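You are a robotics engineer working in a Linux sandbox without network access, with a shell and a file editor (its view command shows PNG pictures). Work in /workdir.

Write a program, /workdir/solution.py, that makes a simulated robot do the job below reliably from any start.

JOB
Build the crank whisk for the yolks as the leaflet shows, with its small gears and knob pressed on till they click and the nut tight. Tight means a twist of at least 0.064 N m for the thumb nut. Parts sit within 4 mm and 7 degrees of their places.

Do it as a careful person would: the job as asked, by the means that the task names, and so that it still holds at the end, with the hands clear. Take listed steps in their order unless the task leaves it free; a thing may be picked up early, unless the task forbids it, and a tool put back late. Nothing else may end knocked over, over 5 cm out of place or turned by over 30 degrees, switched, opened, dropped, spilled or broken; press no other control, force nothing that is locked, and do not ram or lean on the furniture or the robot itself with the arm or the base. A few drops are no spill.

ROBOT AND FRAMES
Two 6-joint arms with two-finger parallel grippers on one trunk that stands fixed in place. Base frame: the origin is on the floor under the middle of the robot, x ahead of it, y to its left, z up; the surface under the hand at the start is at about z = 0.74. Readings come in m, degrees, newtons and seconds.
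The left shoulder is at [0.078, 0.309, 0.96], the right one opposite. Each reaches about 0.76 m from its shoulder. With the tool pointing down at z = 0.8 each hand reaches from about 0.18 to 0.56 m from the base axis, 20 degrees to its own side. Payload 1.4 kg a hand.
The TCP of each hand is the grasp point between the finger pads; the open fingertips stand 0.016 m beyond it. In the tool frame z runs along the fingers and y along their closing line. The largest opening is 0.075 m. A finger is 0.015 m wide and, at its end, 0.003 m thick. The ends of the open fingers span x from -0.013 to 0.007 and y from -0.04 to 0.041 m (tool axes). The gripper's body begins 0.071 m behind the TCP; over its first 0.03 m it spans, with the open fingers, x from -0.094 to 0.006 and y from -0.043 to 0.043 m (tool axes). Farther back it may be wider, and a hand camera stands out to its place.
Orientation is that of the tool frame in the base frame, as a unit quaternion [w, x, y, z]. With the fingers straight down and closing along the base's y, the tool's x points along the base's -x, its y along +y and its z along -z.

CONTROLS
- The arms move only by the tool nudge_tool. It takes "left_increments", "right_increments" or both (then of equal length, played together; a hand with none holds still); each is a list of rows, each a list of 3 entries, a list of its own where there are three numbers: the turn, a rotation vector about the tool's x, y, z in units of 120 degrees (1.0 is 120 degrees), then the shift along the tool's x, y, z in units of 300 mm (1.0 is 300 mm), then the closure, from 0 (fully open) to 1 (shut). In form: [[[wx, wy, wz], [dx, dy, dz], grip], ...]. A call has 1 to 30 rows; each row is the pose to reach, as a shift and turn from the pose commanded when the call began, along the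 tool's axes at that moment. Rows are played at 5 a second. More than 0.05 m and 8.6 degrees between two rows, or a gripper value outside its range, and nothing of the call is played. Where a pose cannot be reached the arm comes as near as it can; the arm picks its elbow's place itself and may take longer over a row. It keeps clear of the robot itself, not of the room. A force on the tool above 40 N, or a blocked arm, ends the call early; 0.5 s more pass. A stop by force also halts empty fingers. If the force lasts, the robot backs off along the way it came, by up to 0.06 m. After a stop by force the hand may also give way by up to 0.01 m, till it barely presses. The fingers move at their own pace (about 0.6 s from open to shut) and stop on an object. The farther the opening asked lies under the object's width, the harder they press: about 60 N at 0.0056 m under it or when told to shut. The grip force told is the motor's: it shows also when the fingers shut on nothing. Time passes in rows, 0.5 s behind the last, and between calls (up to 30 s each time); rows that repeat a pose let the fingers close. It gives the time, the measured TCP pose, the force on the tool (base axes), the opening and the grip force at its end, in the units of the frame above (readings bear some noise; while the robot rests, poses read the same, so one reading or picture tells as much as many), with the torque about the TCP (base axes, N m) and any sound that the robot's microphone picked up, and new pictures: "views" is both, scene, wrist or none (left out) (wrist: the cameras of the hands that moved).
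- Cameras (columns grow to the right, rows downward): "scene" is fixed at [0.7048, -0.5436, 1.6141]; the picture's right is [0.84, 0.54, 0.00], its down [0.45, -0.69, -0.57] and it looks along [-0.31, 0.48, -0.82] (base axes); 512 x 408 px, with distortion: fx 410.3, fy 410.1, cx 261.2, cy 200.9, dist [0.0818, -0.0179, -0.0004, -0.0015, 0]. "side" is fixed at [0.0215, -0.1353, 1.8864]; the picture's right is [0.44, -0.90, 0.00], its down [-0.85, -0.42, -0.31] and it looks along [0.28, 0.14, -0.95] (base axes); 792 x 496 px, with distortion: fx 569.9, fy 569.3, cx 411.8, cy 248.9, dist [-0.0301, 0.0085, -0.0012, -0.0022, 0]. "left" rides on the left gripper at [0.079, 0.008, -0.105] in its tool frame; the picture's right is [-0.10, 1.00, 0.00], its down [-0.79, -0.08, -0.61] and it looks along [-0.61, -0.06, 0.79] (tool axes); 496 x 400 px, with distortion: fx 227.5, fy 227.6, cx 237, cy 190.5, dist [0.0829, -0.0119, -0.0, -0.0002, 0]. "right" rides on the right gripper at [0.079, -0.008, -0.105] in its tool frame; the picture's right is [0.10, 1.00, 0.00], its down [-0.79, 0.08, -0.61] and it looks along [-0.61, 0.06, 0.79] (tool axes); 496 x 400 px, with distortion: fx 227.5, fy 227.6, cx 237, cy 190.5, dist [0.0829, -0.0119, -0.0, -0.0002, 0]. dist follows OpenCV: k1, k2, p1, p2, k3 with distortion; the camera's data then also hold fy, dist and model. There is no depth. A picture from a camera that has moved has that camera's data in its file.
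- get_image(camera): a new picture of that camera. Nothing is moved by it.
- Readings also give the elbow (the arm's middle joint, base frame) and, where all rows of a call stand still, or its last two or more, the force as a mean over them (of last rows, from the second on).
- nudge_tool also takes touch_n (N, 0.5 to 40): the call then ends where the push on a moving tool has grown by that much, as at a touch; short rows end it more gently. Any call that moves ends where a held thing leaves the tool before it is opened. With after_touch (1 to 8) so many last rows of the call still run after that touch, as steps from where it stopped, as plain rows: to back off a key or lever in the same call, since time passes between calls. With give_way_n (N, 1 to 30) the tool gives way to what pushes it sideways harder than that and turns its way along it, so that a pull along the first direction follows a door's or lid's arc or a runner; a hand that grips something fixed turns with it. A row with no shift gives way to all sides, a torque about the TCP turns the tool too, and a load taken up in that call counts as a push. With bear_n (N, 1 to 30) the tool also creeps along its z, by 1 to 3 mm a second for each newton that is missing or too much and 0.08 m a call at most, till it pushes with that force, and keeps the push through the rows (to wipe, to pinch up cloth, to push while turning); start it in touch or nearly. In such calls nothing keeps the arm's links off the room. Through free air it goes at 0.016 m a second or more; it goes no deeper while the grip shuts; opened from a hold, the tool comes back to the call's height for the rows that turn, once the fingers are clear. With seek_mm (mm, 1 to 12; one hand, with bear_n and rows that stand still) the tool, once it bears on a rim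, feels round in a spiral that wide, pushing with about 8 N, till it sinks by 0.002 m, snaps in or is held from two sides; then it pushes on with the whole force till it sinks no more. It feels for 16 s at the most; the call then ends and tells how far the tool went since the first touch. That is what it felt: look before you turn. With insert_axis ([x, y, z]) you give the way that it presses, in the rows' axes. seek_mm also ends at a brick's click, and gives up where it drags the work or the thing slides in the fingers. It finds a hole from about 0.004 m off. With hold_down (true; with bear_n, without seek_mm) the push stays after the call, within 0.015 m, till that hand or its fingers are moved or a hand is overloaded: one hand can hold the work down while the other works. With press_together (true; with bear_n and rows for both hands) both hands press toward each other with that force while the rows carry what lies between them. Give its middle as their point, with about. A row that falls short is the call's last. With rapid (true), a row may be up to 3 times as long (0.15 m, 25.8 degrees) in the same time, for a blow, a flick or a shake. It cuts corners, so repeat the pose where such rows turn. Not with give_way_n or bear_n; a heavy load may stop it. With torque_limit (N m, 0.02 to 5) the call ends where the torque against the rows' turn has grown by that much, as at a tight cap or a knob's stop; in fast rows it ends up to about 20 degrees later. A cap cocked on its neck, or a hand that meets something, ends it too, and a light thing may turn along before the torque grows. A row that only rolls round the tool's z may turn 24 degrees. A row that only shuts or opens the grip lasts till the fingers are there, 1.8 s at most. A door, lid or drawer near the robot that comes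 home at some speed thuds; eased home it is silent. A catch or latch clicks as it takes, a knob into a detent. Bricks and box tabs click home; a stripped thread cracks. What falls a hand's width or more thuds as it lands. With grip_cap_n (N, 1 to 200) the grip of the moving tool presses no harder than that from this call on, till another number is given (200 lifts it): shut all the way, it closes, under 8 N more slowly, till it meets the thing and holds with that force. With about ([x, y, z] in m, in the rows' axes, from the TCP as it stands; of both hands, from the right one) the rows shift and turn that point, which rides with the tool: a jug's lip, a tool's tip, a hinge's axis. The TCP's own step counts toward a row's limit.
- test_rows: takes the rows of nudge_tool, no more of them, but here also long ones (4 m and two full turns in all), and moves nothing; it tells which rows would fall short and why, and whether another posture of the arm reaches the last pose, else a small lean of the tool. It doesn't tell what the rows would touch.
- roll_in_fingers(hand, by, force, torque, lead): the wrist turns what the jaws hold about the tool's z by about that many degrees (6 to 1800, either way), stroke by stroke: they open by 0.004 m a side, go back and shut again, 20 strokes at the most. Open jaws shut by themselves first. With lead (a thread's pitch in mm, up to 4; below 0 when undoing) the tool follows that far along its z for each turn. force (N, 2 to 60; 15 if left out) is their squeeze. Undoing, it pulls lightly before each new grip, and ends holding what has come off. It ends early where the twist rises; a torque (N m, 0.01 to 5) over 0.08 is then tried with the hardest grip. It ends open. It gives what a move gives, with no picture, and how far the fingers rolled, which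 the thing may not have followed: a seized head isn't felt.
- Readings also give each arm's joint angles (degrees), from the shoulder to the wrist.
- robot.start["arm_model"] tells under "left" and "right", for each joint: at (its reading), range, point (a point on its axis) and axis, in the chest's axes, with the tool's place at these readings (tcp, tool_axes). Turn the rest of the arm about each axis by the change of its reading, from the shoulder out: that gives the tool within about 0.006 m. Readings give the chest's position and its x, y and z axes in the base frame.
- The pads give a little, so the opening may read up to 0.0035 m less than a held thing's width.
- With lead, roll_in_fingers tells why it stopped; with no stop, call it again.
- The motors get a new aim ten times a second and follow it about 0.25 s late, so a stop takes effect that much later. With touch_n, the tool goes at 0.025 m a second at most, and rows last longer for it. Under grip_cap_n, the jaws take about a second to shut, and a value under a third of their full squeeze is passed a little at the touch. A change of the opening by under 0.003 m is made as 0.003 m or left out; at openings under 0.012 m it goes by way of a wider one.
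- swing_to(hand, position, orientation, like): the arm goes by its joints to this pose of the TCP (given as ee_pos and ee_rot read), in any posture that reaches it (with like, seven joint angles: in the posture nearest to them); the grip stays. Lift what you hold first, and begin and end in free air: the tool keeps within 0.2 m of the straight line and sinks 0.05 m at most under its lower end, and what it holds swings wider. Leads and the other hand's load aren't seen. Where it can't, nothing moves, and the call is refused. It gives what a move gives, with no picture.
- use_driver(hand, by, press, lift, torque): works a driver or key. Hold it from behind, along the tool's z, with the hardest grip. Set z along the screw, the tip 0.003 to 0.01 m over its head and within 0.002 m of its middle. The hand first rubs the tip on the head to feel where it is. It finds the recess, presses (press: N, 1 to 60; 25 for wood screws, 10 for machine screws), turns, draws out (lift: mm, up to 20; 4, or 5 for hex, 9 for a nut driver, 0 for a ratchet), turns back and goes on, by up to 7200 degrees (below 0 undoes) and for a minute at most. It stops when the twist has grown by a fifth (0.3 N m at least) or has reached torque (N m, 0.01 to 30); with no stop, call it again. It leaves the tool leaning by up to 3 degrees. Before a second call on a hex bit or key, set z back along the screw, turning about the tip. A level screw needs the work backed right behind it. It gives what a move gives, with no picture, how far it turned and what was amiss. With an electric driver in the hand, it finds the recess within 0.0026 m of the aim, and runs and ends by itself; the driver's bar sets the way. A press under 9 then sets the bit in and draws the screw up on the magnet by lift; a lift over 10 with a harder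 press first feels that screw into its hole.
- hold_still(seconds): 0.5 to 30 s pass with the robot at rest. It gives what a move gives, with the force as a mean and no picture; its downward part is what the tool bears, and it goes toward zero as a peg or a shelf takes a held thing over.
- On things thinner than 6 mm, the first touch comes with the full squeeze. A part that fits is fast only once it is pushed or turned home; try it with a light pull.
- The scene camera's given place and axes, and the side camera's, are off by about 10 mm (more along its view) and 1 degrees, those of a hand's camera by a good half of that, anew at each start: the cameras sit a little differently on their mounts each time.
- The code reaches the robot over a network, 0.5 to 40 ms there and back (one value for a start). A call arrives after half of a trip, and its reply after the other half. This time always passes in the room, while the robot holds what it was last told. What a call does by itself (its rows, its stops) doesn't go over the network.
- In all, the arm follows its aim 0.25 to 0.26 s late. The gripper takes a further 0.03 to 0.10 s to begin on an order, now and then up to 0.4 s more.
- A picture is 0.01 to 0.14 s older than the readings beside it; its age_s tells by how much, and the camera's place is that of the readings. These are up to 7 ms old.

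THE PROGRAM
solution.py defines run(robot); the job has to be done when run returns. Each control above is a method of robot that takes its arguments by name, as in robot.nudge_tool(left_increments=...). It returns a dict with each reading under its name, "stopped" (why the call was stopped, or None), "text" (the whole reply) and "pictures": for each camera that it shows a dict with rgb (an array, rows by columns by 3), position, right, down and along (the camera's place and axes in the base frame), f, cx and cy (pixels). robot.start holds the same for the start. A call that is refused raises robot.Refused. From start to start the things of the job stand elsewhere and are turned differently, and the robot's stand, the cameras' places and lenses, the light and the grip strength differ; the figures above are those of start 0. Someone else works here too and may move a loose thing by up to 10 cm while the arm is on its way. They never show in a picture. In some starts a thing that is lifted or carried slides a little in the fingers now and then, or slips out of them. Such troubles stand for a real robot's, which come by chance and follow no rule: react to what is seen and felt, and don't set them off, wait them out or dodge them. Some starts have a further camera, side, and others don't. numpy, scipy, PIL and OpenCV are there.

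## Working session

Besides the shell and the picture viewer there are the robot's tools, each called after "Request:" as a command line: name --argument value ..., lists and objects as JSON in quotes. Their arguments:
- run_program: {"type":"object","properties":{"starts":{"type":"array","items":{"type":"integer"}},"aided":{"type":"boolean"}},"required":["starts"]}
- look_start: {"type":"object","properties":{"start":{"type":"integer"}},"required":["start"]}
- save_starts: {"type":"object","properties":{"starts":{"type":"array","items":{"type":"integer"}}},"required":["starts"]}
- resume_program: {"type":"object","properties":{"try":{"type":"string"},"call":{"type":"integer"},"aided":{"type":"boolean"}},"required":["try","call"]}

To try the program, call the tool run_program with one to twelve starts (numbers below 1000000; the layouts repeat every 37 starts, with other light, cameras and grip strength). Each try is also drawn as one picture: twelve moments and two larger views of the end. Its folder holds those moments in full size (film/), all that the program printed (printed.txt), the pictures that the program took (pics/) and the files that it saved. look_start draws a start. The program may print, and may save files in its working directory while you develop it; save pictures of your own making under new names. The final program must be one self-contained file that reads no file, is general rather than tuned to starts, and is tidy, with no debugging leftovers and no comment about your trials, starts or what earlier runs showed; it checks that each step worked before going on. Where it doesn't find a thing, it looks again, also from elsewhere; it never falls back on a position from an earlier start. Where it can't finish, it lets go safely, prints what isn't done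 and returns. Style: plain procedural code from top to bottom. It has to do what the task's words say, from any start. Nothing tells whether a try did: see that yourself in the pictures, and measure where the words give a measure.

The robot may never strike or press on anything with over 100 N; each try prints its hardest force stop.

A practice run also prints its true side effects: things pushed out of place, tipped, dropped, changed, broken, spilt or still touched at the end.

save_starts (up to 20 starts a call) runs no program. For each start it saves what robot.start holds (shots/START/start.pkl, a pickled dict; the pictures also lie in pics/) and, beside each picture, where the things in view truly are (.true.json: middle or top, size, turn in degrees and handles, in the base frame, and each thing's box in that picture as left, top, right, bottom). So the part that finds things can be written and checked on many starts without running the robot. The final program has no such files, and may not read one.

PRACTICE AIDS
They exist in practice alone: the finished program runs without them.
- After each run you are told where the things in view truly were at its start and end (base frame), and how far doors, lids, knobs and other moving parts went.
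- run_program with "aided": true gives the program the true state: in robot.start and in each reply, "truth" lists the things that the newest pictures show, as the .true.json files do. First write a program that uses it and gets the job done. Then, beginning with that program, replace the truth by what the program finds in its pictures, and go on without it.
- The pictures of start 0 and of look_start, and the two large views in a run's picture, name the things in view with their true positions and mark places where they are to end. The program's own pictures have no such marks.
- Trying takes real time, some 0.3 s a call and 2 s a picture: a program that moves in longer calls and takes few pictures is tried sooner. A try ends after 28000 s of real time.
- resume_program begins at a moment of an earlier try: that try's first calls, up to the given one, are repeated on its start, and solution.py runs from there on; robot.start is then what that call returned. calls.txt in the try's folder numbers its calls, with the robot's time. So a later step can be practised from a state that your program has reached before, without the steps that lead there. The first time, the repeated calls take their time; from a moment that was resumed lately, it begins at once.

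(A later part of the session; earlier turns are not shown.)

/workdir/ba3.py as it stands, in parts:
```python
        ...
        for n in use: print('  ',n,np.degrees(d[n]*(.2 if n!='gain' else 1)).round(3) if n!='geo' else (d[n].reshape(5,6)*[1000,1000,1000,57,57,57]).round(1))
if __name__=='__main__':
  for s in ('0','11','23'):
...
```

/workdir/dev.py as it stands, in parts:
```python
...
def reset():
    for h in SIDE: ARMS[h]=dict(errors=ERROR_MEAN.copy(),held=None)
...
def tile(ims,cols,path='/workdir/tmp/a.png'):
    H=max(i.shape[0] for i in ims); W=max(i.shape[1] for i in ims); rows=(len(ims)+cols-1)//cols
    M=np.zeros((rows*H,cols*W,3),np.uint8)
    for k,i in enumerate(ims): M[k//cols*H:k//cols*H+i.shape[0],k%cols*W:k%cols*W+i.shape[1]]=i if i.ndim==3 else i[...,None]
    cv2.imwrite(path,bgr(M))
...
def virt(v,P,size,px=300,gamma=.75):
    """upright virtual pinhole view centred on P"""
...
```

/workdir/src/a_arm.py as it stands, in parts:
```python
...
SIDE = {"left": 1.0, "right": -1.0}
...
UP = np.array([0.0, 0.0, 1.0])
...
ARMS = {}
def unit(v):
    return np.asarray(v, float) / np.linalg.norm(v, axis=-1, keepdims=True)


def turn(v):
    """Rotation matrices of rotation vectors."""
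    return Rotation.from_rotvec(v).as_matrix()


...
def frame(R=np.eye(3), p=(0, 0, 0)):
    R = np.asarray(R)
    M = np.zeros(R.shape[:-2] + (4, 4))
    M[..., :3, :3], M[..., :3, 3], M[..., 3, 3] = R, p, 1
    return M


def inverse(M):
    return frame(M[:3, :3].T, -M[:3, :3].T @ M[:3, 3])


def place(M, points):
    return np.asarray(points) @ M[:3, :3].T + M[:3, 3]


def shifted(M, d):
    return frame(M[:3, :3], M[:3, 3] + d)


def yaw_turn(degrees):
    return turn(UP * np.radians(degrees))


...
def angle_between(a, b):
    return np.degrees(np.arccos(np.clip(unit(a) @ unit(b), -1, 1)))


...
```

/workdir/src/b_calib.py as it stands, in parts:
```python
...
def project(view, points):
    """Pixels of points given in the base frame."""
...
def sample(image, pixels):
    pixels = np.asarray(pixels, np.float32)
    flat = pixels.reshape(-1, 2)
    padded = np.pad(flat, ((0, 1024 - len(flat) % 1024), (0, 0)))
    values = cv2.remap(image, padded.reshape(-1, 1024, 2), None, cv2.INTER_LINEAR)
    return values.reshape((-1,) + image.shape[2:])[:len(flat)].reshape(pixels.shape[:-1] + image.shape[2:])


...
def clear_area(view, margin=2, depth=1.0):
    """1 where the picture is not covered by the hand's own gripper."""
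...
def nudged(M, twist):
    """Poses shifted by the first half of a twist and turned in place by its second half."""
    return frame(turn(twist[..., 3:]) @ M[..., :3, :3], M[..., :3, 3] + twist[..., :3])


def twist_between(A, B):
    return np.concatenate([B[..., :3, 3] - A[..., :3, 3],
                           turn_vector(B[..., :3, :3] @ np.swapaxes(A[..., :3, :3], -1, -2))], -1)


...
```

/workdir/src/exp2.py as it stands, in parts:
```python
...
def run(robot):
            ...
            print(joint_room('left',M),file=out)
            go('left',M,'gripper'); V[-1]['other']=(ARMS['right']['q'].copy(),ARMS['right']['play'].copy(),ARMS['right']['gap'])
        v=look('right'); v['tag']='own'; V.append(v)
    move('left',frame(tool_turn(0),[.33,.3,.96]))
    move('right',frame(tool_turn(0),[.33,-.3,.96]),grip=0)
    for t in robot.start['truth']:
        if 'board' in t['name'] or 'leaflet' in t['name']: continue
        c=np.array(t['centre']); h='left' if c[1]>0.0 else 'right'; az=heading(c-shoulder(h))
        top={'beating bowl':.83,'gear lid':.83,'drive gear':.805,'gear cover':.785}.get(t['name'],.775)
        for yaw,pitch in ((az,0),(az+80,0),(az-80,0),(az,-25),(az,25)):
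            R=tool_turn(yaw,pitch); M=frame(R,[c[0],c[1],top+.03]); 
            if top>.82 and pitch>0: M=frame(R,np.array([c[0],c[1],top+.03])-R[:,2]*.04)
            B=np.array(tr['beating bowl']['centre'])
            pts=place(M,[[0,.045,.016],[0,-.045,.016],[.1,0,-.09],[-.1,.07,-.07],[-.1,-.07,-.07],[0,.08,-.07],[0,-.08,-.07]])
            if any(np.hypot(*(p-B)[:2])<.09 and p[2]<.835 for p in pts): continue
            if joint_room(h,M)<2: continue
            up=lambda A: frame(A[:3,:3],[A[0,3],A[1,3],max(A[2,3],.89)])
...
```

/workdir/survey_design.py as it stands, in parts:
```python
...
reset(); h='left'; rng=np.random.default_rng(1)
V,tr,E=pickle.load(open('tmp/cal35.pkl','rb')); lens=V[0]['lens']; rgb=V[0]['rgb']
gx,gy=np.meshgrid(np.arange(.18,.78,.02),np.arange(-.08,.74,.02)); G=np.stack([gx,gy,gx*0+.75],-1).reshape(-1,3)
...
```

View /workdir/tmp/a.png

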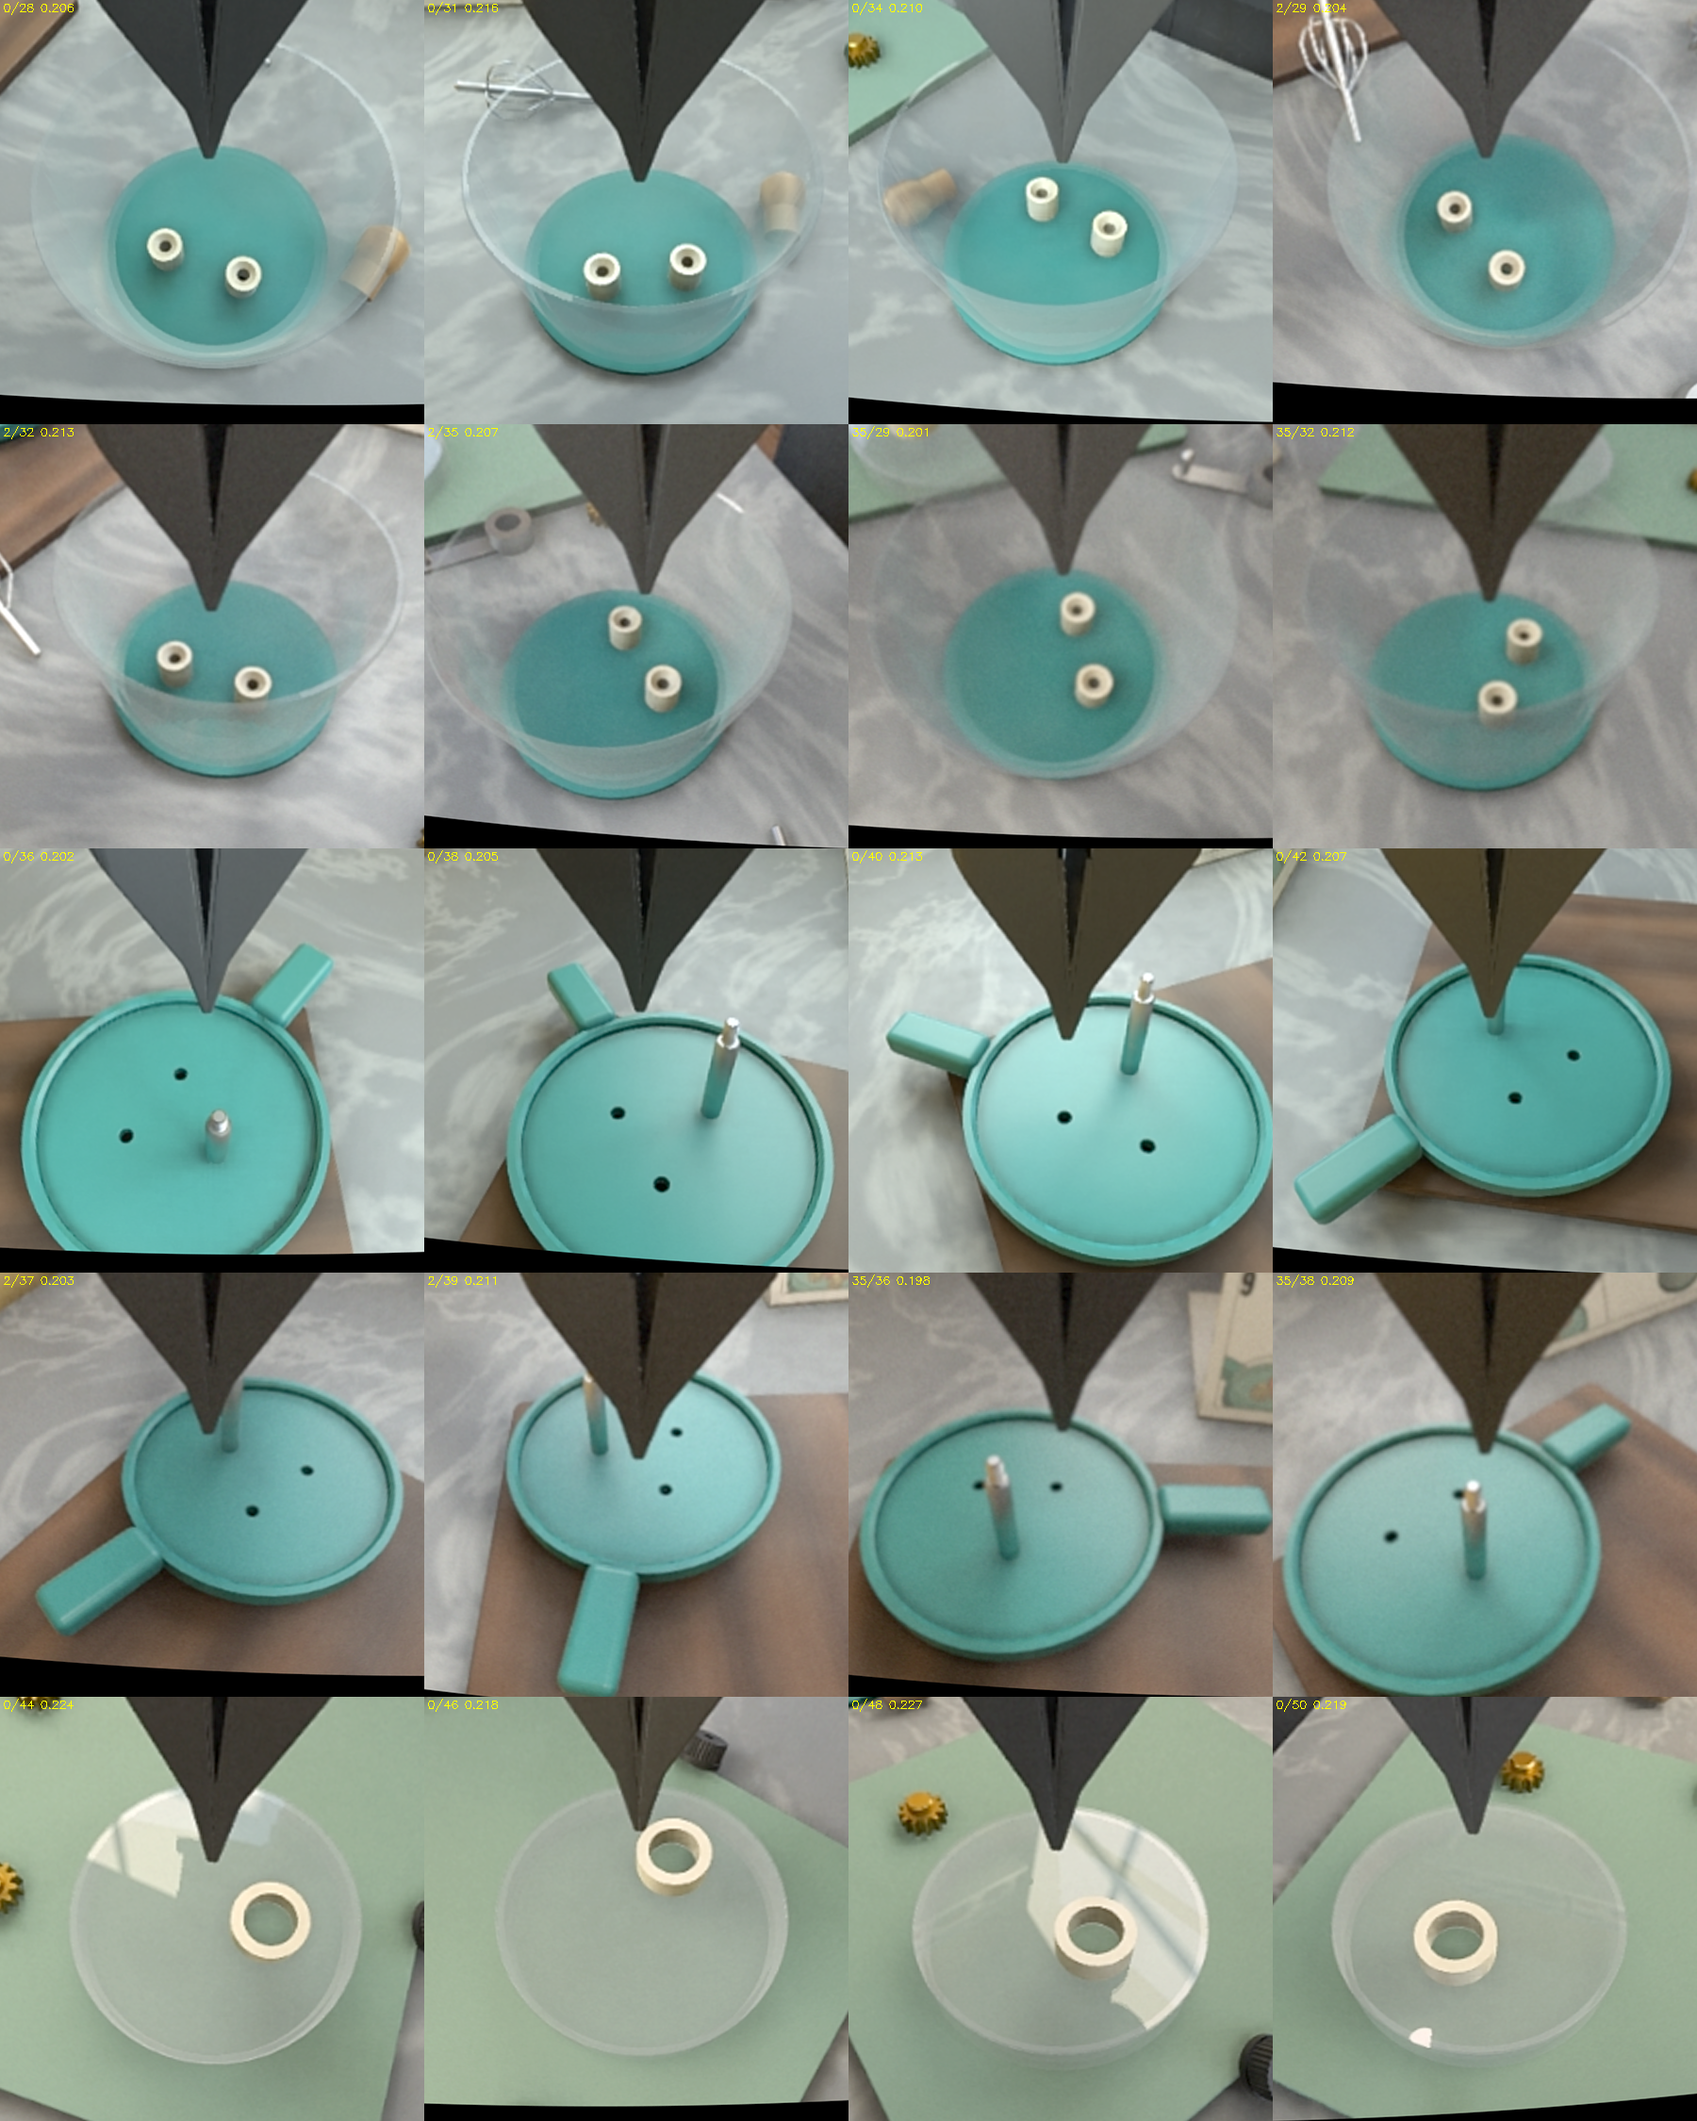

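```bash
cd /workdir && cat > src/c_fit.py <<'E'


CELL = 0.0002
MARCH = np.r_[np.arange(0.0008, 0.012, 0.0008), np.arange(0.012, 0.11, 0.002)]


def filled(outline):
    """A polygon drawn into cells, a little smaller than it is, and the corner of these cells."""
    corner = outline.min(0) - 3 * CELL
    cells = np.zeros(np.ceil((outline.max(0) - corner) / CELL + 4).astype(int)[::-1], np.uint8)
    cv2.fillPoly(cells, [np.round((outline - corner) / CELL).astype(np.int32)], 1)
    return cv2.erode(cells, np.ones((3, 3))) > 0, corner


def revolved(profile, x=0.0, y=0.0, clear=False):
    """A turned shape from (radius, height) in mm, listed up the outside and down the inside."""
    profile = np.array(profile, float) / 1000
    return dict(kind="revolved", profile=profile, at=np.array([x, y, 0]) / 1000, clear=clear,
                cells=filled(np.where(profile == 0, (-2 * CELL, 0), profile)))


def prism(outline, low, high):
    outline = np.array(outline, float) / 1000
    return dict(kind="prism", outline=outline, low=low / 1000, high=high / 1000, clear=False, cells=filled(outline))


def wire(path, radius):
    return dict(kind="wire", path=np.array(path, float) / 1000, radius=radius / 1000, clear=True)


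def inside(solids, points):
    """Which points, given in a part's frame, lie in its opaque shapes."""
    found = np.zeros(points.shape[:-1], bool)
    for solid in solids:
        if solid["clear"]:
            continue
        cells, corner = solid["cells"]
        if solid["kind"] == "revolved":
            u, v = np.hypot(points[..., 0] - solid["at"][0], points[..., 1] - solid["at"][1]), points[..., 2]
            level = True
        else:
            u, v = points[..., 0], points[..., 1]
            level = (points[..., 2] > solid["low"] + CELL) & (points[..., 2] < solid["high"] - CELL)
        column = np.clip((u - corner[0]) / CELL + 0.5, 0, cells.shape[1] - 1).astype(int)
        row = np.clip((v - corner[1]) / CELL + 0.5, 0, cells.shape[0] - 1).astype(int)
        found |= cells[row, column] & level
    return found


def along_lines(starts, ends, spacing):
    """Points spread along line pieces, with their directions."""
    lengths = np.linalg.norm(ends - starts, axis=1)
    counts = np.maximum(np.round(lengths / spacing), 1).astype(int)
    piece = np.repeat(np.arange(len(counts)), counts)
    share = (np.arange(len(piece)) - (np.cumsum(counts) - counts)[piece] + 0.5) / counts[piece]
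    return starts[piece] + (ends - starts)[piece] * share[:, None], (ends - starts)[piece] / lengths[piece, None]


def solid_edges(solid, eye, spacing):
    """Creases and contours of a shape as seen from eye: a list of points with their directions."""
    if solid["kind"] == "prism":
        flat = solid["outline"]
        levels = [np.c_[flat, np.full(len(flat), z)] for z in (solid["low"], solid["high"])]
        return [along_lines(level, np.roll(level, -1, 0), 1.5 * spacing) for level in levels]
    if solid["kind"] == "wire":
        points, tangents = along_lines(solid["path"][:-1], solid["path"][1:], 3 * spacing)
        across = unit(np.cross(tangents, points - eye)) * solid["radius"]
        return [(points + across, tangents), (points - across, tangents)]
    profile, eye = solid["profile"], eye - solid["at"]
    steps = np.roll(profile, -1, 0) - profile
    normals = unit(steps[:, ::-1] * (1, -1))
    edges = []
    for k, (r, z) in enumerate(profile):
        if r > 0:
            count = int(np.clip(6.3 * r / spacing, 14, 30 + 900 * r))
            angle = np.arange(count) * 2 * np.pi / count
            out = np.stack([np.cos(angle), np.sin(angle), 0 * angle], 1)
            faces = [n[0] * (out @ eye - r) + n[1] * (eye[2] - z) > 0 for n in (normals[k - 1], normals[k])]
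            crease = normals[k - 1] @ normals[k] < 0.8
            out = out[(faces[0] != faces[1]) | (crease & (faces[0] | solid["clear"]))]
            edges.append((solid["at"] + r * out + z * UP, out[:, [1, 0, 2]] * (-1, 1, 0)))
        n = normals[k]
        if n[0] > 0.2 and r > 0:
            cosine = (n[0] * r + n[1] * (z - eye[2])) / (n[0] * np.hypot(eye[0], eye[1]) + 1e-9)
            if abs(cosine) < 0.97:
                angle = np.arctan2(eye[1], eye[0]) + np.arccos(cosine) * np.array([-1, 1])
                out = np.stack([np.cos(angle), np.sin(angle), 0 * angle], 1)
                starts = solid["at"] + r * out + z * UP
                edges.append(along_lines(starts, starts + steps[k, 0] * out + steps[k, 1] * UP, spacing))
    return edges


def part_edges(solids, pose, view, covers=(), spacing=0.0015):
    """The edge points of a part that nothing of itself or of covers hides, with their directions."""
    eye = view["camera"][:3, 3]
    own_eye = place(inverse(pose), eye)
    edges = [edge for solid in solids for edge in solid_edges(solid, own_eye, spacing)]
    points, tangents = (np.concatenate(column) for column in zip(*edges))
    sight = points[:, None] + unit(own_eye - points)[:, None] * MARCH[:, None]
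    hidden = inside(solids, sight).any(1)
    for other, other_pose in covers:
        hidden[~hidden] = inside(other, place(inverse(other_pose) @ pose, sight[~hidden])).any(1)
    return place(pose, points[~hidden]), tangents[~hidden] @ pose[:3, :3].T


def edge_pixels(view, points, tangents):
    """Pixels of edge points and the edges' normals there."""
    spots = project(view, points)
    along = project(view, points + 1e-4 * tangents) - spots
    return spots, unit(along[..., ::-1] * (-1, 1) + 1e-9)


def edge_field(view, blur=0.0):
    """For each pixel its edge's direction, doubled in angle; the length tends to 1 at a clear edge."""
    fields = view.setdefault("fields", {})
    if blur not in fields:
        if blur:
            fields[blur] = cv2.GaussianBlur(edge_field(view), (0, 0), blur)
        else:
            smooth = cv2.GaussianBlur(view["rgb"].astype(np.float32), (0, 0), 0.6)
            level = cv2.GaussianBlur(smooth.mean(-1), (0, 0), 2)[..., None] + 40
            gx, gy = (cv2.Sobel(smooth, -1, a, 1 - a, scale=0.125) / level for a in (1, 0))
            field = np.stack([(gx * gx - gy * gy).mean(-1), (2 * gx * gy).mean(-1)], -1)
            size = (gx * gx + gy * gy).mean(-1, keepdims=True)
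            fields[blur] = field / (size + 0.025 ** 2) * view["clear"][..., None]
    return fields[blur]


def agreement(view, spots, normals, blur=0.0):
    field = sample(edge_field(view, blur), spots)
    nx, ny = normals[..., 0], normals[..., 1]
    return field[..., 0] * (nx * nx - ny * ny) + field[..., 1] * 2 * nx * ny


def support(solids, pose, views, covers=()):
    """How well the pictures show a part's edges at a pose, from 0 to 1."""
    total, count = 0.0, 20.0
    for view in views:
        spots, normals = edge_pixels(view, *part_edges(solids, pose, view, covers))
        total += agreement(view, spots, normals).sum()
        count += sample(view["clear"], spots).sum()
    return total / count


def edge_misses(view, spots, normals, reach):
    """How far along their normals the edges in a picture lie from spots, and how sure that is."""
    offsets = np.arange(-reach - 2, reach + 2.01, 0.25)
    lines = spots[:, None] + normals[:, None] * offsets[:, None]
    along = normals[:, None, ::-1] * (-1, 1)
    colours = sum(sample(view["rgb"], lines + k * along).astype(np.float32) for k in (-1, 0, 1)) / 3
    rise = 4 * gaussian_filter1d(colours, 2.4, 1, order=1)[:, 7:-7]
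    strength = np.sqrt((rise ** 2).mean(-1)) / (colours.mean((1, 2))[:, None] + 40)
    before, middle, after, offsets = strength[:, :-2], strength[:, 1:-1], strength[:, 2:], offsets[8:-8]
    merit = (middle >= before) * (middle > after) * middle / (middle + 0.05) * np.exp(-(offsets / reach) ** 2)
    pick = np.arange(len(spots)), merit.argmax(1)
    bend = np.minimum(before[pick] - 2 * middle[pick] + after[pick], -1e-6)
    miss = offsets[pick[1]] + np.clip(0.125 * (before[pick] - after[pick]) / bend, -0.125, 0.125)
    sure = (merit[pick] > 0) * middle[pick] ** 2 / (middle[pick] ** 2 + 0.03 ** 2)
    return miss, sure * (sample(view["clear"], spots + normals * miss[:, None]) > 0.99)


def fit_pose(solids, pose, views, spread, covers=(), reaches=(4, 3, 2, 1.5, 1.5), expected=None):
    """Draw a part's edges onto those in the pictures.

    spread tells how far (mm and degrees, along and about the axes of the views' frame) it may be from expected.
    """
    expected = pose if expected is None else expected
    prior = np.diag((np.array(spread) * np.r_[[1e-3] * 3, [np.pi / 180] * 3]) ** -2.0)
    for reach in reaches:
        normal, slope = prior.copy(), prior @ twist_between(pose, expected)
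        for view in views:
            points, tangents = part_edges(solids, pose, view, covers)
            spots, normals = edge_pixels(view, points, tangents)
            if len(spots) < 5:
                continue
            miss, sure = edge_misses(view, spots, normals, reach)
            shift = ((project(view, points[:, None] + 1e-5 * np.eye(3)) - spots[:, None]) * normals[:, None]).sum(-1)
            J = np.c_[shift / 1e-5, np.cross(points - pose[:3, 3], shift / 1e-5), normals]
            weight = 2 * sure / (1 + (2.5 * miss / reach) ** 2)
            H, g = J.T @ (J * weight[:, None]), J.T @ (miss * weight)
            shake = H[:6, 6:] @ np.linalg.inv(H[6:, 6:] + np.eye(2) / 0.4 ** 2)
            normal += H[:6, :6] - shake @ H[6:, :6]
            slope += g[:6] - shake @ g[6:]
        pose = nudged(pose, np.linalg.solve(normal, slope))
    return pose


def search_pose(solids, poses, views, shifts, blur, covers=(), spacing=0.003):
    """Try each pose with each shift; returns the best shift of each pose as (score, pose), best first."""
    ranked = []
    for pose in poses:
        total, count = 0.0, 10.0
        for view in views:
            points, tangents = part_edges(solids, pose, view, covers, spacing)
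            spots, normals = edge_pixels(view, points, tangents)
            moves = (project(view, points[:, None] + 1e-3 * np.eye(3)) - spots[:, None]) / 1e-3
            spots = spots[:, None] + shifts @ moves
            total = total + agreement(view, spots, normals[:, None], blur).sum(0)
            count = count + 0.7 * sample(view["clear"], spots).sum(0) + 0.3 * len(points)
        best = np.argmax(total / count)
        ranked.append(((total / count)[best], shifted(pose, shifts[best])))
    return sorted(ranked, key=lambda entry: -entry[0])


def shift_grid(reach, step, heights=(0.0,)):
    axis = np.arange(-round(reach / step), round(reach / step) + 1) * step
    return np.array([(x, y, z) for x in axis for y in axis for z in heights if np.hypot(x, y) <= reach + step / 2])
E
cat >> dev.py <<'E'
def overlay(v,solids,pose,size,px=300,covers=(),centre=None,label=''):
    P,_=part_edges(solids,pose,v,covers); c=(P.min(0)+P.max(0))/2 if centre is None else centre
    im,to=virt(v,c,size,px)
    for p in to(P): cv2.circle(im,tuple(np.round(p*8).astype(int)),6,(255,0,255),-1,cv2.LINE_AA,3)
    cv2.putText(im,label,(3,12),0,.4,(255,255,0)); return im
def load(name):
    D=pickle.load(open(name,'rb')); V,tr,E=D[:3]; reset()
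    for h in SIDE: ARMS[h]['errors']=E[h][0] if isinstance(E[h],tuple) else E[h]; ARMS[h]['mount']=None
    for v in V: v['clear']=clear_area(v); v.setdefault('tag','survey')
    return V,tr
E
cat > meas.py <<'E'
from dev import *
SETS=['tmp/cal11.pkl','tmp/cal28.pkl','tmp/cal35.pkl']+[f'runs/007_start{s}/log.pkl' for s in (0,2,35)]
def near_views(V,P,n=8,dmax=.27):
    L=[(np.linalg.norm(P-v['camera'][:3,3]),i) for i,v in enumerate(V) if v['tag']!='gripper' and (sample(v['clear'],project(v,P+shift_grid(.01,.01)))>.9).mean()>.7]
    return [V[i] for d,i in sorted(L)[:n] if d<dmax]
def ring_score(views,c,rs,zs,R=np.eye(3),blur=0.0):
    a=np.arange(72)*np.pi/36; out=np.stack([np.cos(a),np.sin(a),0*a],1); tot=0; cnt=1e-3
    for v in views:
        P=c+(rs[None,:,None,None]*out+zs[:,None,None,None]*UP)@R.T
        sp,n=edge_pixels(v,P,(out[:,[1,0,2]]*(-1,1,0))@R.T); g=sample(v['grad'],sp) if 'grad' in v else None
        if g is None:
            sm=cv2.GaussianBlur(v['rgb'].astype(np.float32),(0,0),.5); v['grad']=np.concatenate([cv2.Sobel(sm,-1,1,0,scale=.125),cv2.Sobel(sm,-1,0,1,scale=.125)],-1)[...,[1,4]]*v['clear'][...,None]; g=sample(v['grad'],sp)
        s=np.abs((g*n).sum(-1))-np.abs((g*n[...,::-1]*(-1,1)).sum(-1)); tot=tot+(np.sign(s)*np.sqrt(np.abs(s))).sum(-1); cnt=cnt+72
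    return tot/cnt
def heat(S,rs,zs,k,label=''):
    im=cv2.applyColorMap(np.clip((S[::-1]/S.max())*255,0,255).astype(np.uint8),cv2.COLORMAP_TURBO)[...,::-1]; im=cv2.resize(im,None,fx=k,fy=k,interpolation=1).copy()
    from scipy.ndimage import maximum_filter
    for j,i in zip(*np.nonzero((S==maximum_filter(S,(13,5)))&(S>.3*S.max()))): cv2.putText(im,f'{rs[i]*1000:.1f},{zs[j]*1000:.1f}',(i*k-15,(len(zs)-j)*k),0,.36,(255,255,255))
    cv2.putText(im,label,(3,12),0,.45,(255,255,255)); return im
def centre_on(views,c,rs,zs,reach=.024):
    best=None
    for step,re,blur in ((.002,reach,1.5),(.0005,.002,0),(.0002,.0006,0)):
        res=[]
        for r in rs:
            ring=[revolved([(0,-.01),(r,-.01),(r,0),(0,0)][1:],clear=True)]
            a=np.arange(40)*np.pi/20; out=np.stack([np.cos(a),np.sin(a),0*a],1); G=shift_grid(re,step,zs); tot=0
            for v in views:
                sp,n=edge_pixels(v,c+G[:,None]+out*r/1000,out[:,[1,0,2]]*(-1,1,0)); tot=tot+agreement(v,sp,n,blur).mean(1)
            res.append((tot.max()/len(views),tuple(G[tot.argmax()]),r))
        s,g,r=max(res); c=c+g; zs=np.arange(-2,3)*step; rs=r+np.arange(-2,3)*step*500
    return c,r,s
E
cat > t.py <<'E'
from meas import *
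ims=[]
for f in SETS[3:]:
    V,tr=load(f)
    for t in tr:
        P=np.array(t['centre']); U=[v for v in V if v['tag']==t['name']]
        if t['name']=='beating bowl':
            c,r,s=centre_on(U,np.r_[P[:2],.744],np.arange(55,63,1.),np.arange(-2,3)*.002); print('bowl',c*1000,r,s,P); c[2]=.74
            R=yaw_turn(t['yaw']); S=[]
            for sg in (-1,1):
                k,r,s=centre_on(U,c+R@[sg*.022,-.018,.022],[3,8,9],np.arange(-3,4)*.002,.014); print('  socket',R.T@(k-c)*1000,r,s); S.append(k)
            rs=np.arange(50,76,.25)/1000; zs=np.arange(-4,92,.5)/1000; ims.append(heat(ring_score(U,c,rs,zs),rs,zs,3,'bowl'))
            rs=np.arange(1,14,.125)/1000; zs=np.arange(0,36,.25)/1000; ims.append(heat(sum(ring_score(U,np.r_[k[:2],.74],rs,zs) for k in S),rs,zs,3,'socket'))
        if t['name']=='gear lid':
            R=yaw_turn(t['yaw']); c,r,s=centre_on(U,np.r_[P[:2],.768]+R@[.0265,0,0],np.arange(72,76,1.),np.arange(-2,3)*.002); print('lid',c*1000,r,s,P); c[2]=.75
            rs=np.arange(58,80,.25)/1000; zs=np.arange(-4,30,.25)/1000; ims.append(heat(ring_score(U,c,rs,zs),rs,zs,3,'lid'))
            for sg in (-1,1):
                k,r,s=centre_on(U,c+R@[sg*.022,-.018,.01],[3,3.5],np.arange(-3,4)*.002,.014); print('  hole',R.T@(k-c)*1000,r,s)
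        if t['name']=='gear cover' and U:
            c,r,s=centre_on(U,np.r_[P[:2],.775],np.arange(64,69,1.),np.arange(-2,3)*.002); print('cover',c*1000,r,s,P); c[2]=.75; R=yaw_turn(t['yaw'])
            k,r,s=centre_on(U,c+[0,0,.035],[11,15,16],np.arange(-1,2)*.002,.04); print('  collar',R.T@(k-c)*1000,r,s)
            rs=np.arange(55,75,.25)/1000; zs=np.arange(-4,40,.25)/1000; ims.append(heat(ring_score(U,c,rs,zs),rs,zs,3,'cover'))
            rs=np.arange(5,20,.125)/1000; zs=np.arange(10,40,.25)/1000; ims.append(heat(ring_score(U,np.r_[k[:2],.75],rs,zs),rs,zs,3,'collar'))
tile(ims[:10],5)
E
python3 t.py
```

```text
bowl [357.8  50.8 746. ] 61.75 0.664738528660304 [0.36 0.05 0.78]
  socket [-20.81 -15.9   25.  ] 8.5 0.9685208398071679
  socket [ 21.05 -16.21  25.  ] 8.75 0.9614520420943654
lid [412.94 397.19 771.  ] 72.75 0.7010069690849718 [0.43 0.42 0.79]
  hole [-21.24 -12.89  14.5 ] 3.75 0.9598548899483452
  hole [ 21.   -13.28  14.5 ] 3.75 0.9614980944267983
cover [ 330. -272.  770.] 67.5 0.7264166363487731 [ 0.33 -0.27  0.77]
  collar [-0.47 24.85 34.5 ] 11.75 0.9449252165158476
bowl [390.8 247.5 746. ] 61.75 0.5805204928681109 [0.38 0.25 0.78]
  socket [-21.21 -15.68  25.  ] 8.75 0.970052714952566
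  socket [ 20.72 -16.13  25.  ] 8.75 0.9596599645932606
lid [523.3  554.84 770.  ] 74.5 0.7515915731241423 [0.49 0.56 0.79]
  hole [-20.64 -15.59  14.5 ] 3.75 0.9507522181988838
  hole [ 21.41 -16.09  14.5 ] 3.75 0.9315573903178835
cover [515.4  26.1 768.5] 68.25 0.6862257621253742 [0.5  0.03 0.77]
  collar [-0.32 24.45 34.5 ] 11.5 0.9803463575131395
bowl [407.4  66.3 745.5] 61.75 0.6328857132826264 [0.41 0.07 0.78]
  socket [-21.21 -16.19  25.  ] 9.0 0.9642500353200073
  socket [ 20.9  -16.42  25.  ] 9.0 0.9550226095755948
lid [519.57 415.3  770.  ] 74.0 0.8246843657041727 [0.52 0.39 0.79]
  hole [-21.64 -17.54  14.  ] 3.5 0.9141089124015276
  hole [ 20.58 -17.22  14.5 ] 3.5 0.9017135504381654
cover [ 423.1 -119.2  769.5] 67.5 0.7043137883074904 [ 0.42 -0.12  0.77]
  collar [-0.21 25.11 34.5 ] 11.75 0.9115252586491674
```

View /workdir/tmp/a.png

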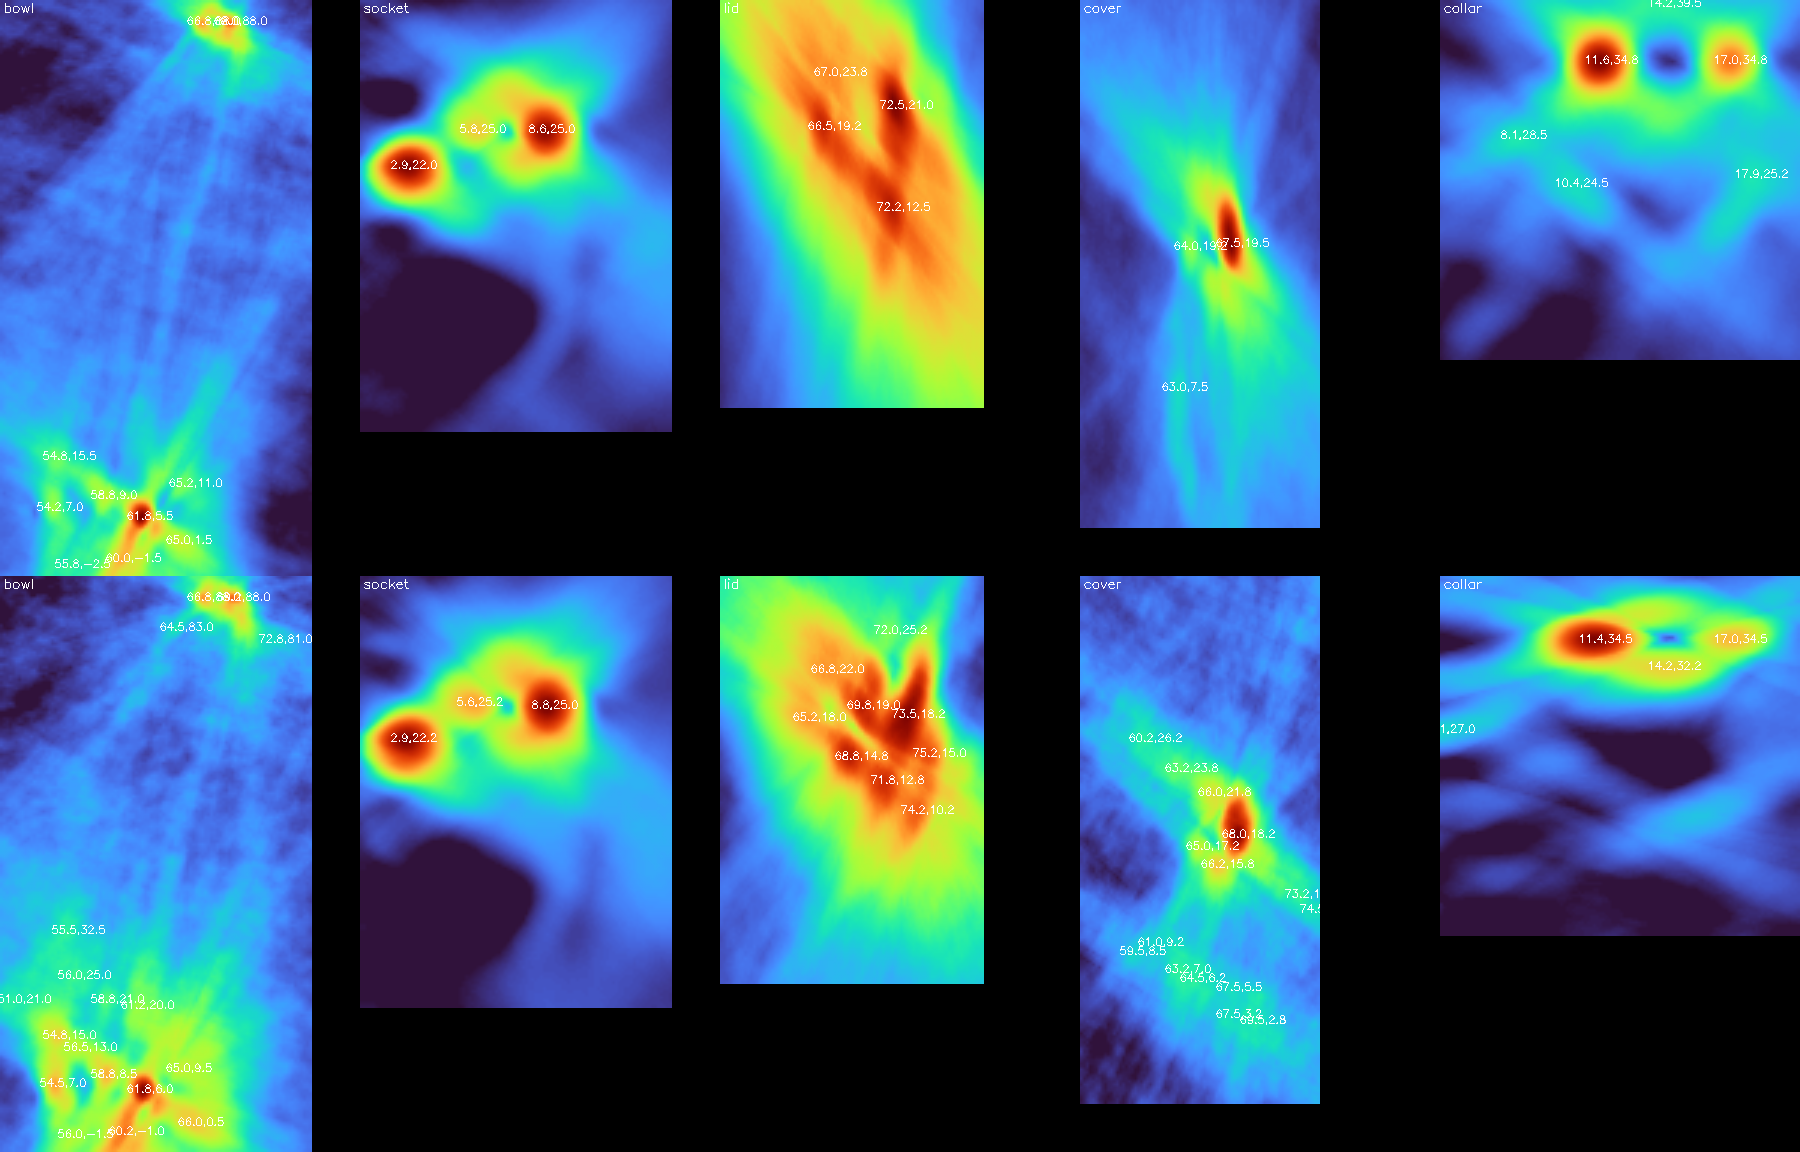

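```bash
cd /workdir && cat > dims.py <<'E'
from meas import *
def teeth(n,root,tip,wr,wt):
    out=[]
    for k in range(n):
        R=yaw_turn(360*k/n)[:2,:2]; out+=[R@p for p in ((root,-wr),(tip,-wt),(tip,wt),(root,wr))]
    return out
def rounded(x0,x1,w,n=5):
    return [(x0,-w)]+[(x1+w*np.sin(a),-w*np.cos(a)) for a in np.linspace(0,np.pi,n+2)]+[(x0,w)]
M={}
M['beating bowl']=(dict(br=61.8,bz=6,ro=69.5,ri=66.8,rz=88,w0=57,sx=21,sy=16,sr=8.8,sz=25,cr=5.8,hr=2.9,hz=22),lambda p:[
  revolved([(0,0),(p.br,0),(p.br,p.bz),(0,p.bz)]),revolved([(p.w0,p.bz+.01),(p.ro,p.rz),(p.ri,p.rz),(p.w0-2.7,p.bz+.01)],clear=True)]+[revolved([(0,5),(p.sr,5),(p.sr,p.sz),(p.cr,p.sz),(p.hr,p.hz),(p.hr,7),(0,7)],s*p.sx,-p.sy) for s in(-1,1)])
M['gear lid']=(dict(r0=73,z0=11,ro=73.5,zt=20.5,ri=68.5,zp=14.5,hr=3.6,py=25,pr=4,pz=69,tr=2.8,tz=79,hw=10,h1=127,hl=11,hh=24,sy=16),lambda p:[
  revolved([(0,p.z0),(p.r0,p.z0),(p.ro,p.zt),(p.ri,p.zt),(p.ri,p.zp),(0,p.zp)]),revolved([(0,p.zp-1),(p.pr,p.zp-1),(p.pr,p.pz),(p.tr,p.pz+.5),(p.tr,p.tz),(0,p.tz)],0,p.py),
  prism([(-73,-p.hw),(-73,p.hw),(-p.h1,p.hw),(-p.h1,-p.hw)],p.hl,p.hh)]+[revolved([(0,p.zp-.1),(p.hr,p.zp-.1),(p.hr,p.zp+.05),(0,p.zp+.05)],s*21,-p.sy) for s in(-1,1)])
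M['gear cover']=(dict(r=67.5,z=19.5,cy=25,ro=17,ri=11.5,zt=34.7,zb=22),lambda p:[revolved([(0,0),(p.r,0),(p.r,p.z),(0,p.z)],clear=True),revolved([(p.ri,p.zb),(p.ro,p.zb),(p.ro,p.zt),(p.ri,p.zt)],0,p.cy)])
M['small gear']=(dict(root=8.3,tip=11.5,wr=1.5,wt=.6,z=10,hr=6,hz=16,ch=1),lambda p:[prism(teeth(12,p.root,p.tip,p.wr,p.wt),0,p.z),revolved([(0,p.z-1),(p.hr,p.z-1),(p.hr,p.hz-p.ch),(p.hr-p.ch,p.hz),(0,p.hz)])])
M['drive gear']=(dict(root=30.5,tip=33.5,wr=1.7,wt=.7,z=8,hr=9,hz=36,sr=7.5,sz=52,br=4.6),lambda p:[prism(teeth(36,p.root,p.tip,p.wr,p.wt),0,p.z),revolved([(p.br,p.z-1),(p.hr,p.z-1),(p.hr,p.hz),(p.sr,p.hz),(p.sr,p.sz),(p.br,p.sz)])])
M['thumb nut']=(dict(fr=13.5,fz=3,r=12.5,z=15,hr=3),lambda p:[revolved([(p.hr,0),(p.fr,0),(p.fr,p.fz),(p.r,p.fz+.5),(p.r,p.z),(p.hr,p.z)])])
M['crank knob']=(dict(r0=9,r1=9,z1=15,r2=11.3,z2=21,r3=12.4,z3=30,r4=10,z4=35.5,r5=6,z5=38,hr=4,cr=6),lambda p:[revolved([(p.cr,0),(p.r0,0),(p.r1,p.z1),(p.r2,p.z2),(p.r3,p.z3),(p.r4,p.z4),(p.r5,p.z5),(0,p.z5),(0,16),(p.hr,16),(p.hr,2)])])
M['crank arm']=(dict(ro=15,ri=8.2,z=14,w=7,L=58,t=2.5,t0=0.01,pr=3.7,pz=18,tr=2.3,tz=20,px=58),lambda p:[revolved([(p.ri,0),(p.ro,0),(p.ro,p.z),(p.ri,p.z)]),prism(rounded(12,p.L,p.w),p.t0,p.t),revolved([(0,1),(p.pr,1),(p.pr,p.pz),(p.tr,p.tz),(0,p.tz)],p.px,0)])
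M['wire beater']=(dict(r=2.8,L=98,pz=2,pr=1.3,z0=20,r1=15,z1=22.5,r2=19.5,z2=33,r3=18.5,z3=46,r4=12,z4=57,z5=66),lambda p:[revolved([(0,0),(p.pr,0),(p.r,p.pz),(p.r,p.L),(0,p.L)])]+[
  wire([(r*np.cos(a),r*np.sin(a),z) for r,z in((3,p.z0),(p.r1,p.z1),(p.r2,p.z2),(p.r3,p.z3),(p.r4,p.z4),(3,p.z5))],.9) for a in np.arange(6)*np.pi/3])
from types import SimpleNamespace as NS
def build(name,p=None): return M[name][1](NS(**(p or M[name][0])))
def initial(name,t,U):
    S=build(name); c=np.array(t['centre']); h=t['size'][2]; cands=[]
    if name=='crank knob' or name=='wire beater':
        for y in range(0,360,10):
            R=yaw_turn(y)@turn([0,np.radians(t['tilt']),0]); cands.append(frame(R,c-R[:,2]*h/2))
    elif t['tilt']>2: return None,0
    else:
        R=yaw_turn(t['yaw']); off={'gear lid':.0265,'crank arm':-.025}.get(name,0)
        cands=[frame(R@yaw_turn(d),c-UP*h/2+R[:,0]*off) for d in {'small gear':range(0,30,5),'drive gear':(0,2.5,5,7.5)}.get(name,(0,))]
    r=search_pose(S,cands,U[:4],shift_grid(.018,.0015),1.2); best=[]
    for sc,pose in r[:3]:
        pose=search_pose(S,[pose],U,shift_grid(.002,.0005),0)[0][1]
        pose=fit_pose(S,pose,U,[3,3,3,5,5,5]); best.append((support(S,pose,U),len(best),pose))
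    b=max(best); return b[2],b[0]
def refine(name,I,its=(3,2.5,2,1.5,1.5,1.5,1.5)):
    p0=M[name][0]; p=dict(p0); keys=list(p); n=len(keys)
    for reach in its:
        S=build(name,p); Sd=[build(name,{**p,k:p[k]+1e-4}) for k in keys]
        H=np.zeros((n+6*len(I),)*2); g=np.zeros(len(H)); H[:n,:n]+=np.eye(n)*2; g[:n]+=2*np.array([p0[k]-p[k] for k in keys])
        for i,ins in enumerate(I):
            pose=ins['pose']; ix=np.r_[:n,n+6*i:n+6*i+6]; pr=np.array([1e4,1e4,1e4,10,10,10.]); H[ix[n:],ix[n:]]+=pr
            if ins['flat'] is not None:
                w=np.array([0,0,1/.00015**2,1/.002**2,1/.002**2,0]); H[ix[n:],ix[n:]]+=w; g[ix[n:]]+=w*np.r_[0,0,ins['flat']-pose[2,3],np.cross(pose[:3,2],UP)]
            for v in ins['U']:
                eye=place(inverse(pose),v['camera'][:3,3]); raw=lambda S:[np.concatenate(c) for c in zip(*[e for s in S for e in solid_edges(s,eye,.0012)])]
                P,T=raw(S); vis=~inside(S,P[:,None]+unit(eye-P)[:,None]*MARCH[:,None]).any(1)
                D=[]
                for s in Sd:
                    Q=raw(s)[0]; D.append((Q-P)[vis]/1e-4 if Q.shape==P.shape else 0*P[vis])
                D=np.array(D)@pose[:3,:3].T; D[np.abs(D).max(-1)>.01]=0; P=place(pose,P[vis]); T=T[vis]@pose[:3,:3].T
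                sp,nm=edge_pixels(v,P,T); miss,sure=edge_misses(v,sp,nm,reach)
                sh=((project(v,P[:,None]+1e-5*np.eye(3))-sp[:,None])*nm[:,None]).sum(-1)/1e-5
                J=np.c_[(D*sh).sum(-1).T,sh,np.cross(P-pose[:3,3],sh),nm]; w=2*sure/(1+(2.5*miss/reach)**2)
                A=J.T@(J*w[:,None]); b=J.T@(miss*w); K=A[:-2,-2:]@np.linalg.inv(A[-2:,-2:]+np.eye(2)/.16)
                H[np.ix_(ix,ix)]+=A[:-2,:-2]-K@A[-2:,:-2]; g[ix]+=b[:-2]-K@b[-2:]
        x=np.linalg.solve(H,g)
        for j,k in enumerate(keys): p[k]+=x[j]
        for i,ins in enumerate(I): ins['pose']=nudged(ins['pose'],x[n+6*i:n+6*i+6])
    sd=np.sqrt(np.diag(np.linalg.inv(H)))[:n]
    print(name,' '.join(f'{k}={p[k]:.2f}'+('?' if s>.2 else '') for k,s in zip(keys,sd))); return p
if __name__=='__main__':
    D=[load(f) for f in SETS]; ims=[]
    for name in sys.argv[1:]:
        I=[]
        for V,tr in D:
            for t in tr:
                if t['name']!=name: continue
                U=near_views(V,np.array(t['centre']),6,.25 if max(t['size'])>.1 else .21)
                if len(U)<3: continue
                pose,sc=initial(name,t,U)
                if pose is not None and sc>.25: I.append(dict(pose=pose,U=U,flat=round(t['foot_top_z'][0],2) if t['tilt']<2 else None,t=t))
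        p=refine(name,I); S=build(name,p); print('  ',[(round(support(S,i['pose'],i['U']),2),round(angle_between(i['pose'][:3,2],UP))) for i in I])
        for k in range(5):
            i=I[k%len(I)]; ims.append(overlay(i['U'][(k*2)%len(i['U'])],S,i['pose'],max(i['t']['size'])*1.1+.008,360))
    tile(ims,5)
E
time python3 dims.py "beating bowl" "gear lid" "gear cover" "drive gear" "crank arm"
```

```text
beating bowl br=62.61 bz=3.35 ro=70.14 ri=67.20 rz=86.35 w0=58.48 sx=21.08 sy=16.10 sr=8.61 sz=23.74 cr=5.92 hr=2.80 hz=20.49
   [(np.float64(0.56), 0), (np.float64(0.48), 0), (np.float64(0.51), 0), (np.float64(0.53), 0), (np.float64(0.53), 0), (np.float64(0.5), 0)]
gear lid r0=73.72 z0=9.06 ro=74.62 zt=20.74 ri=68.56 zp=15.17 hr=3.22 py=24.87 pr=4.83 pz=68.88 tr=2.33 tz=78.88 hw=10.71 h1=126.83 hl=11.94 hh=24.30 sy=15.99
   [(np.float64(0.76), 0), (np.float64(0.71), 0), (np.float64(0.72), 0), (np.float64(0.79), 0), (np.float64(0.74), 0), (np.float64(0.73), 0)]
gear cover r=67.51 z=19.35 cy=25.05 ro=17.02 ri=11.60 zt=34.95 zb=22.13
   [(np.float64(0.65), 0), (np.float64(0.63), 0), (np.float64(0.64), 0), (np.float64(0.65), 0)]
drive gear root=30.50? tip=33.50? wr=1.70? wt=0.70? z=8.00? hr=9.00? hz=36.00? sr=7.50? sz=52.00? br=4.60?
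   []Traceback (most recent call last):
  File "/workdir/dims.py", line 78, in <module>
    i=I[k%len(I)]; ims.append(overlay(i['U'][(k*2)%len(i['U'])],S,i['pose'],max(i['t']['size'])*1.1+.008,360))
        ~^~~~~~~
ZeroDivisionError: integer modulo by zero

real	0m16.631s
user	0m15.799s
sys	0m0.878s
```

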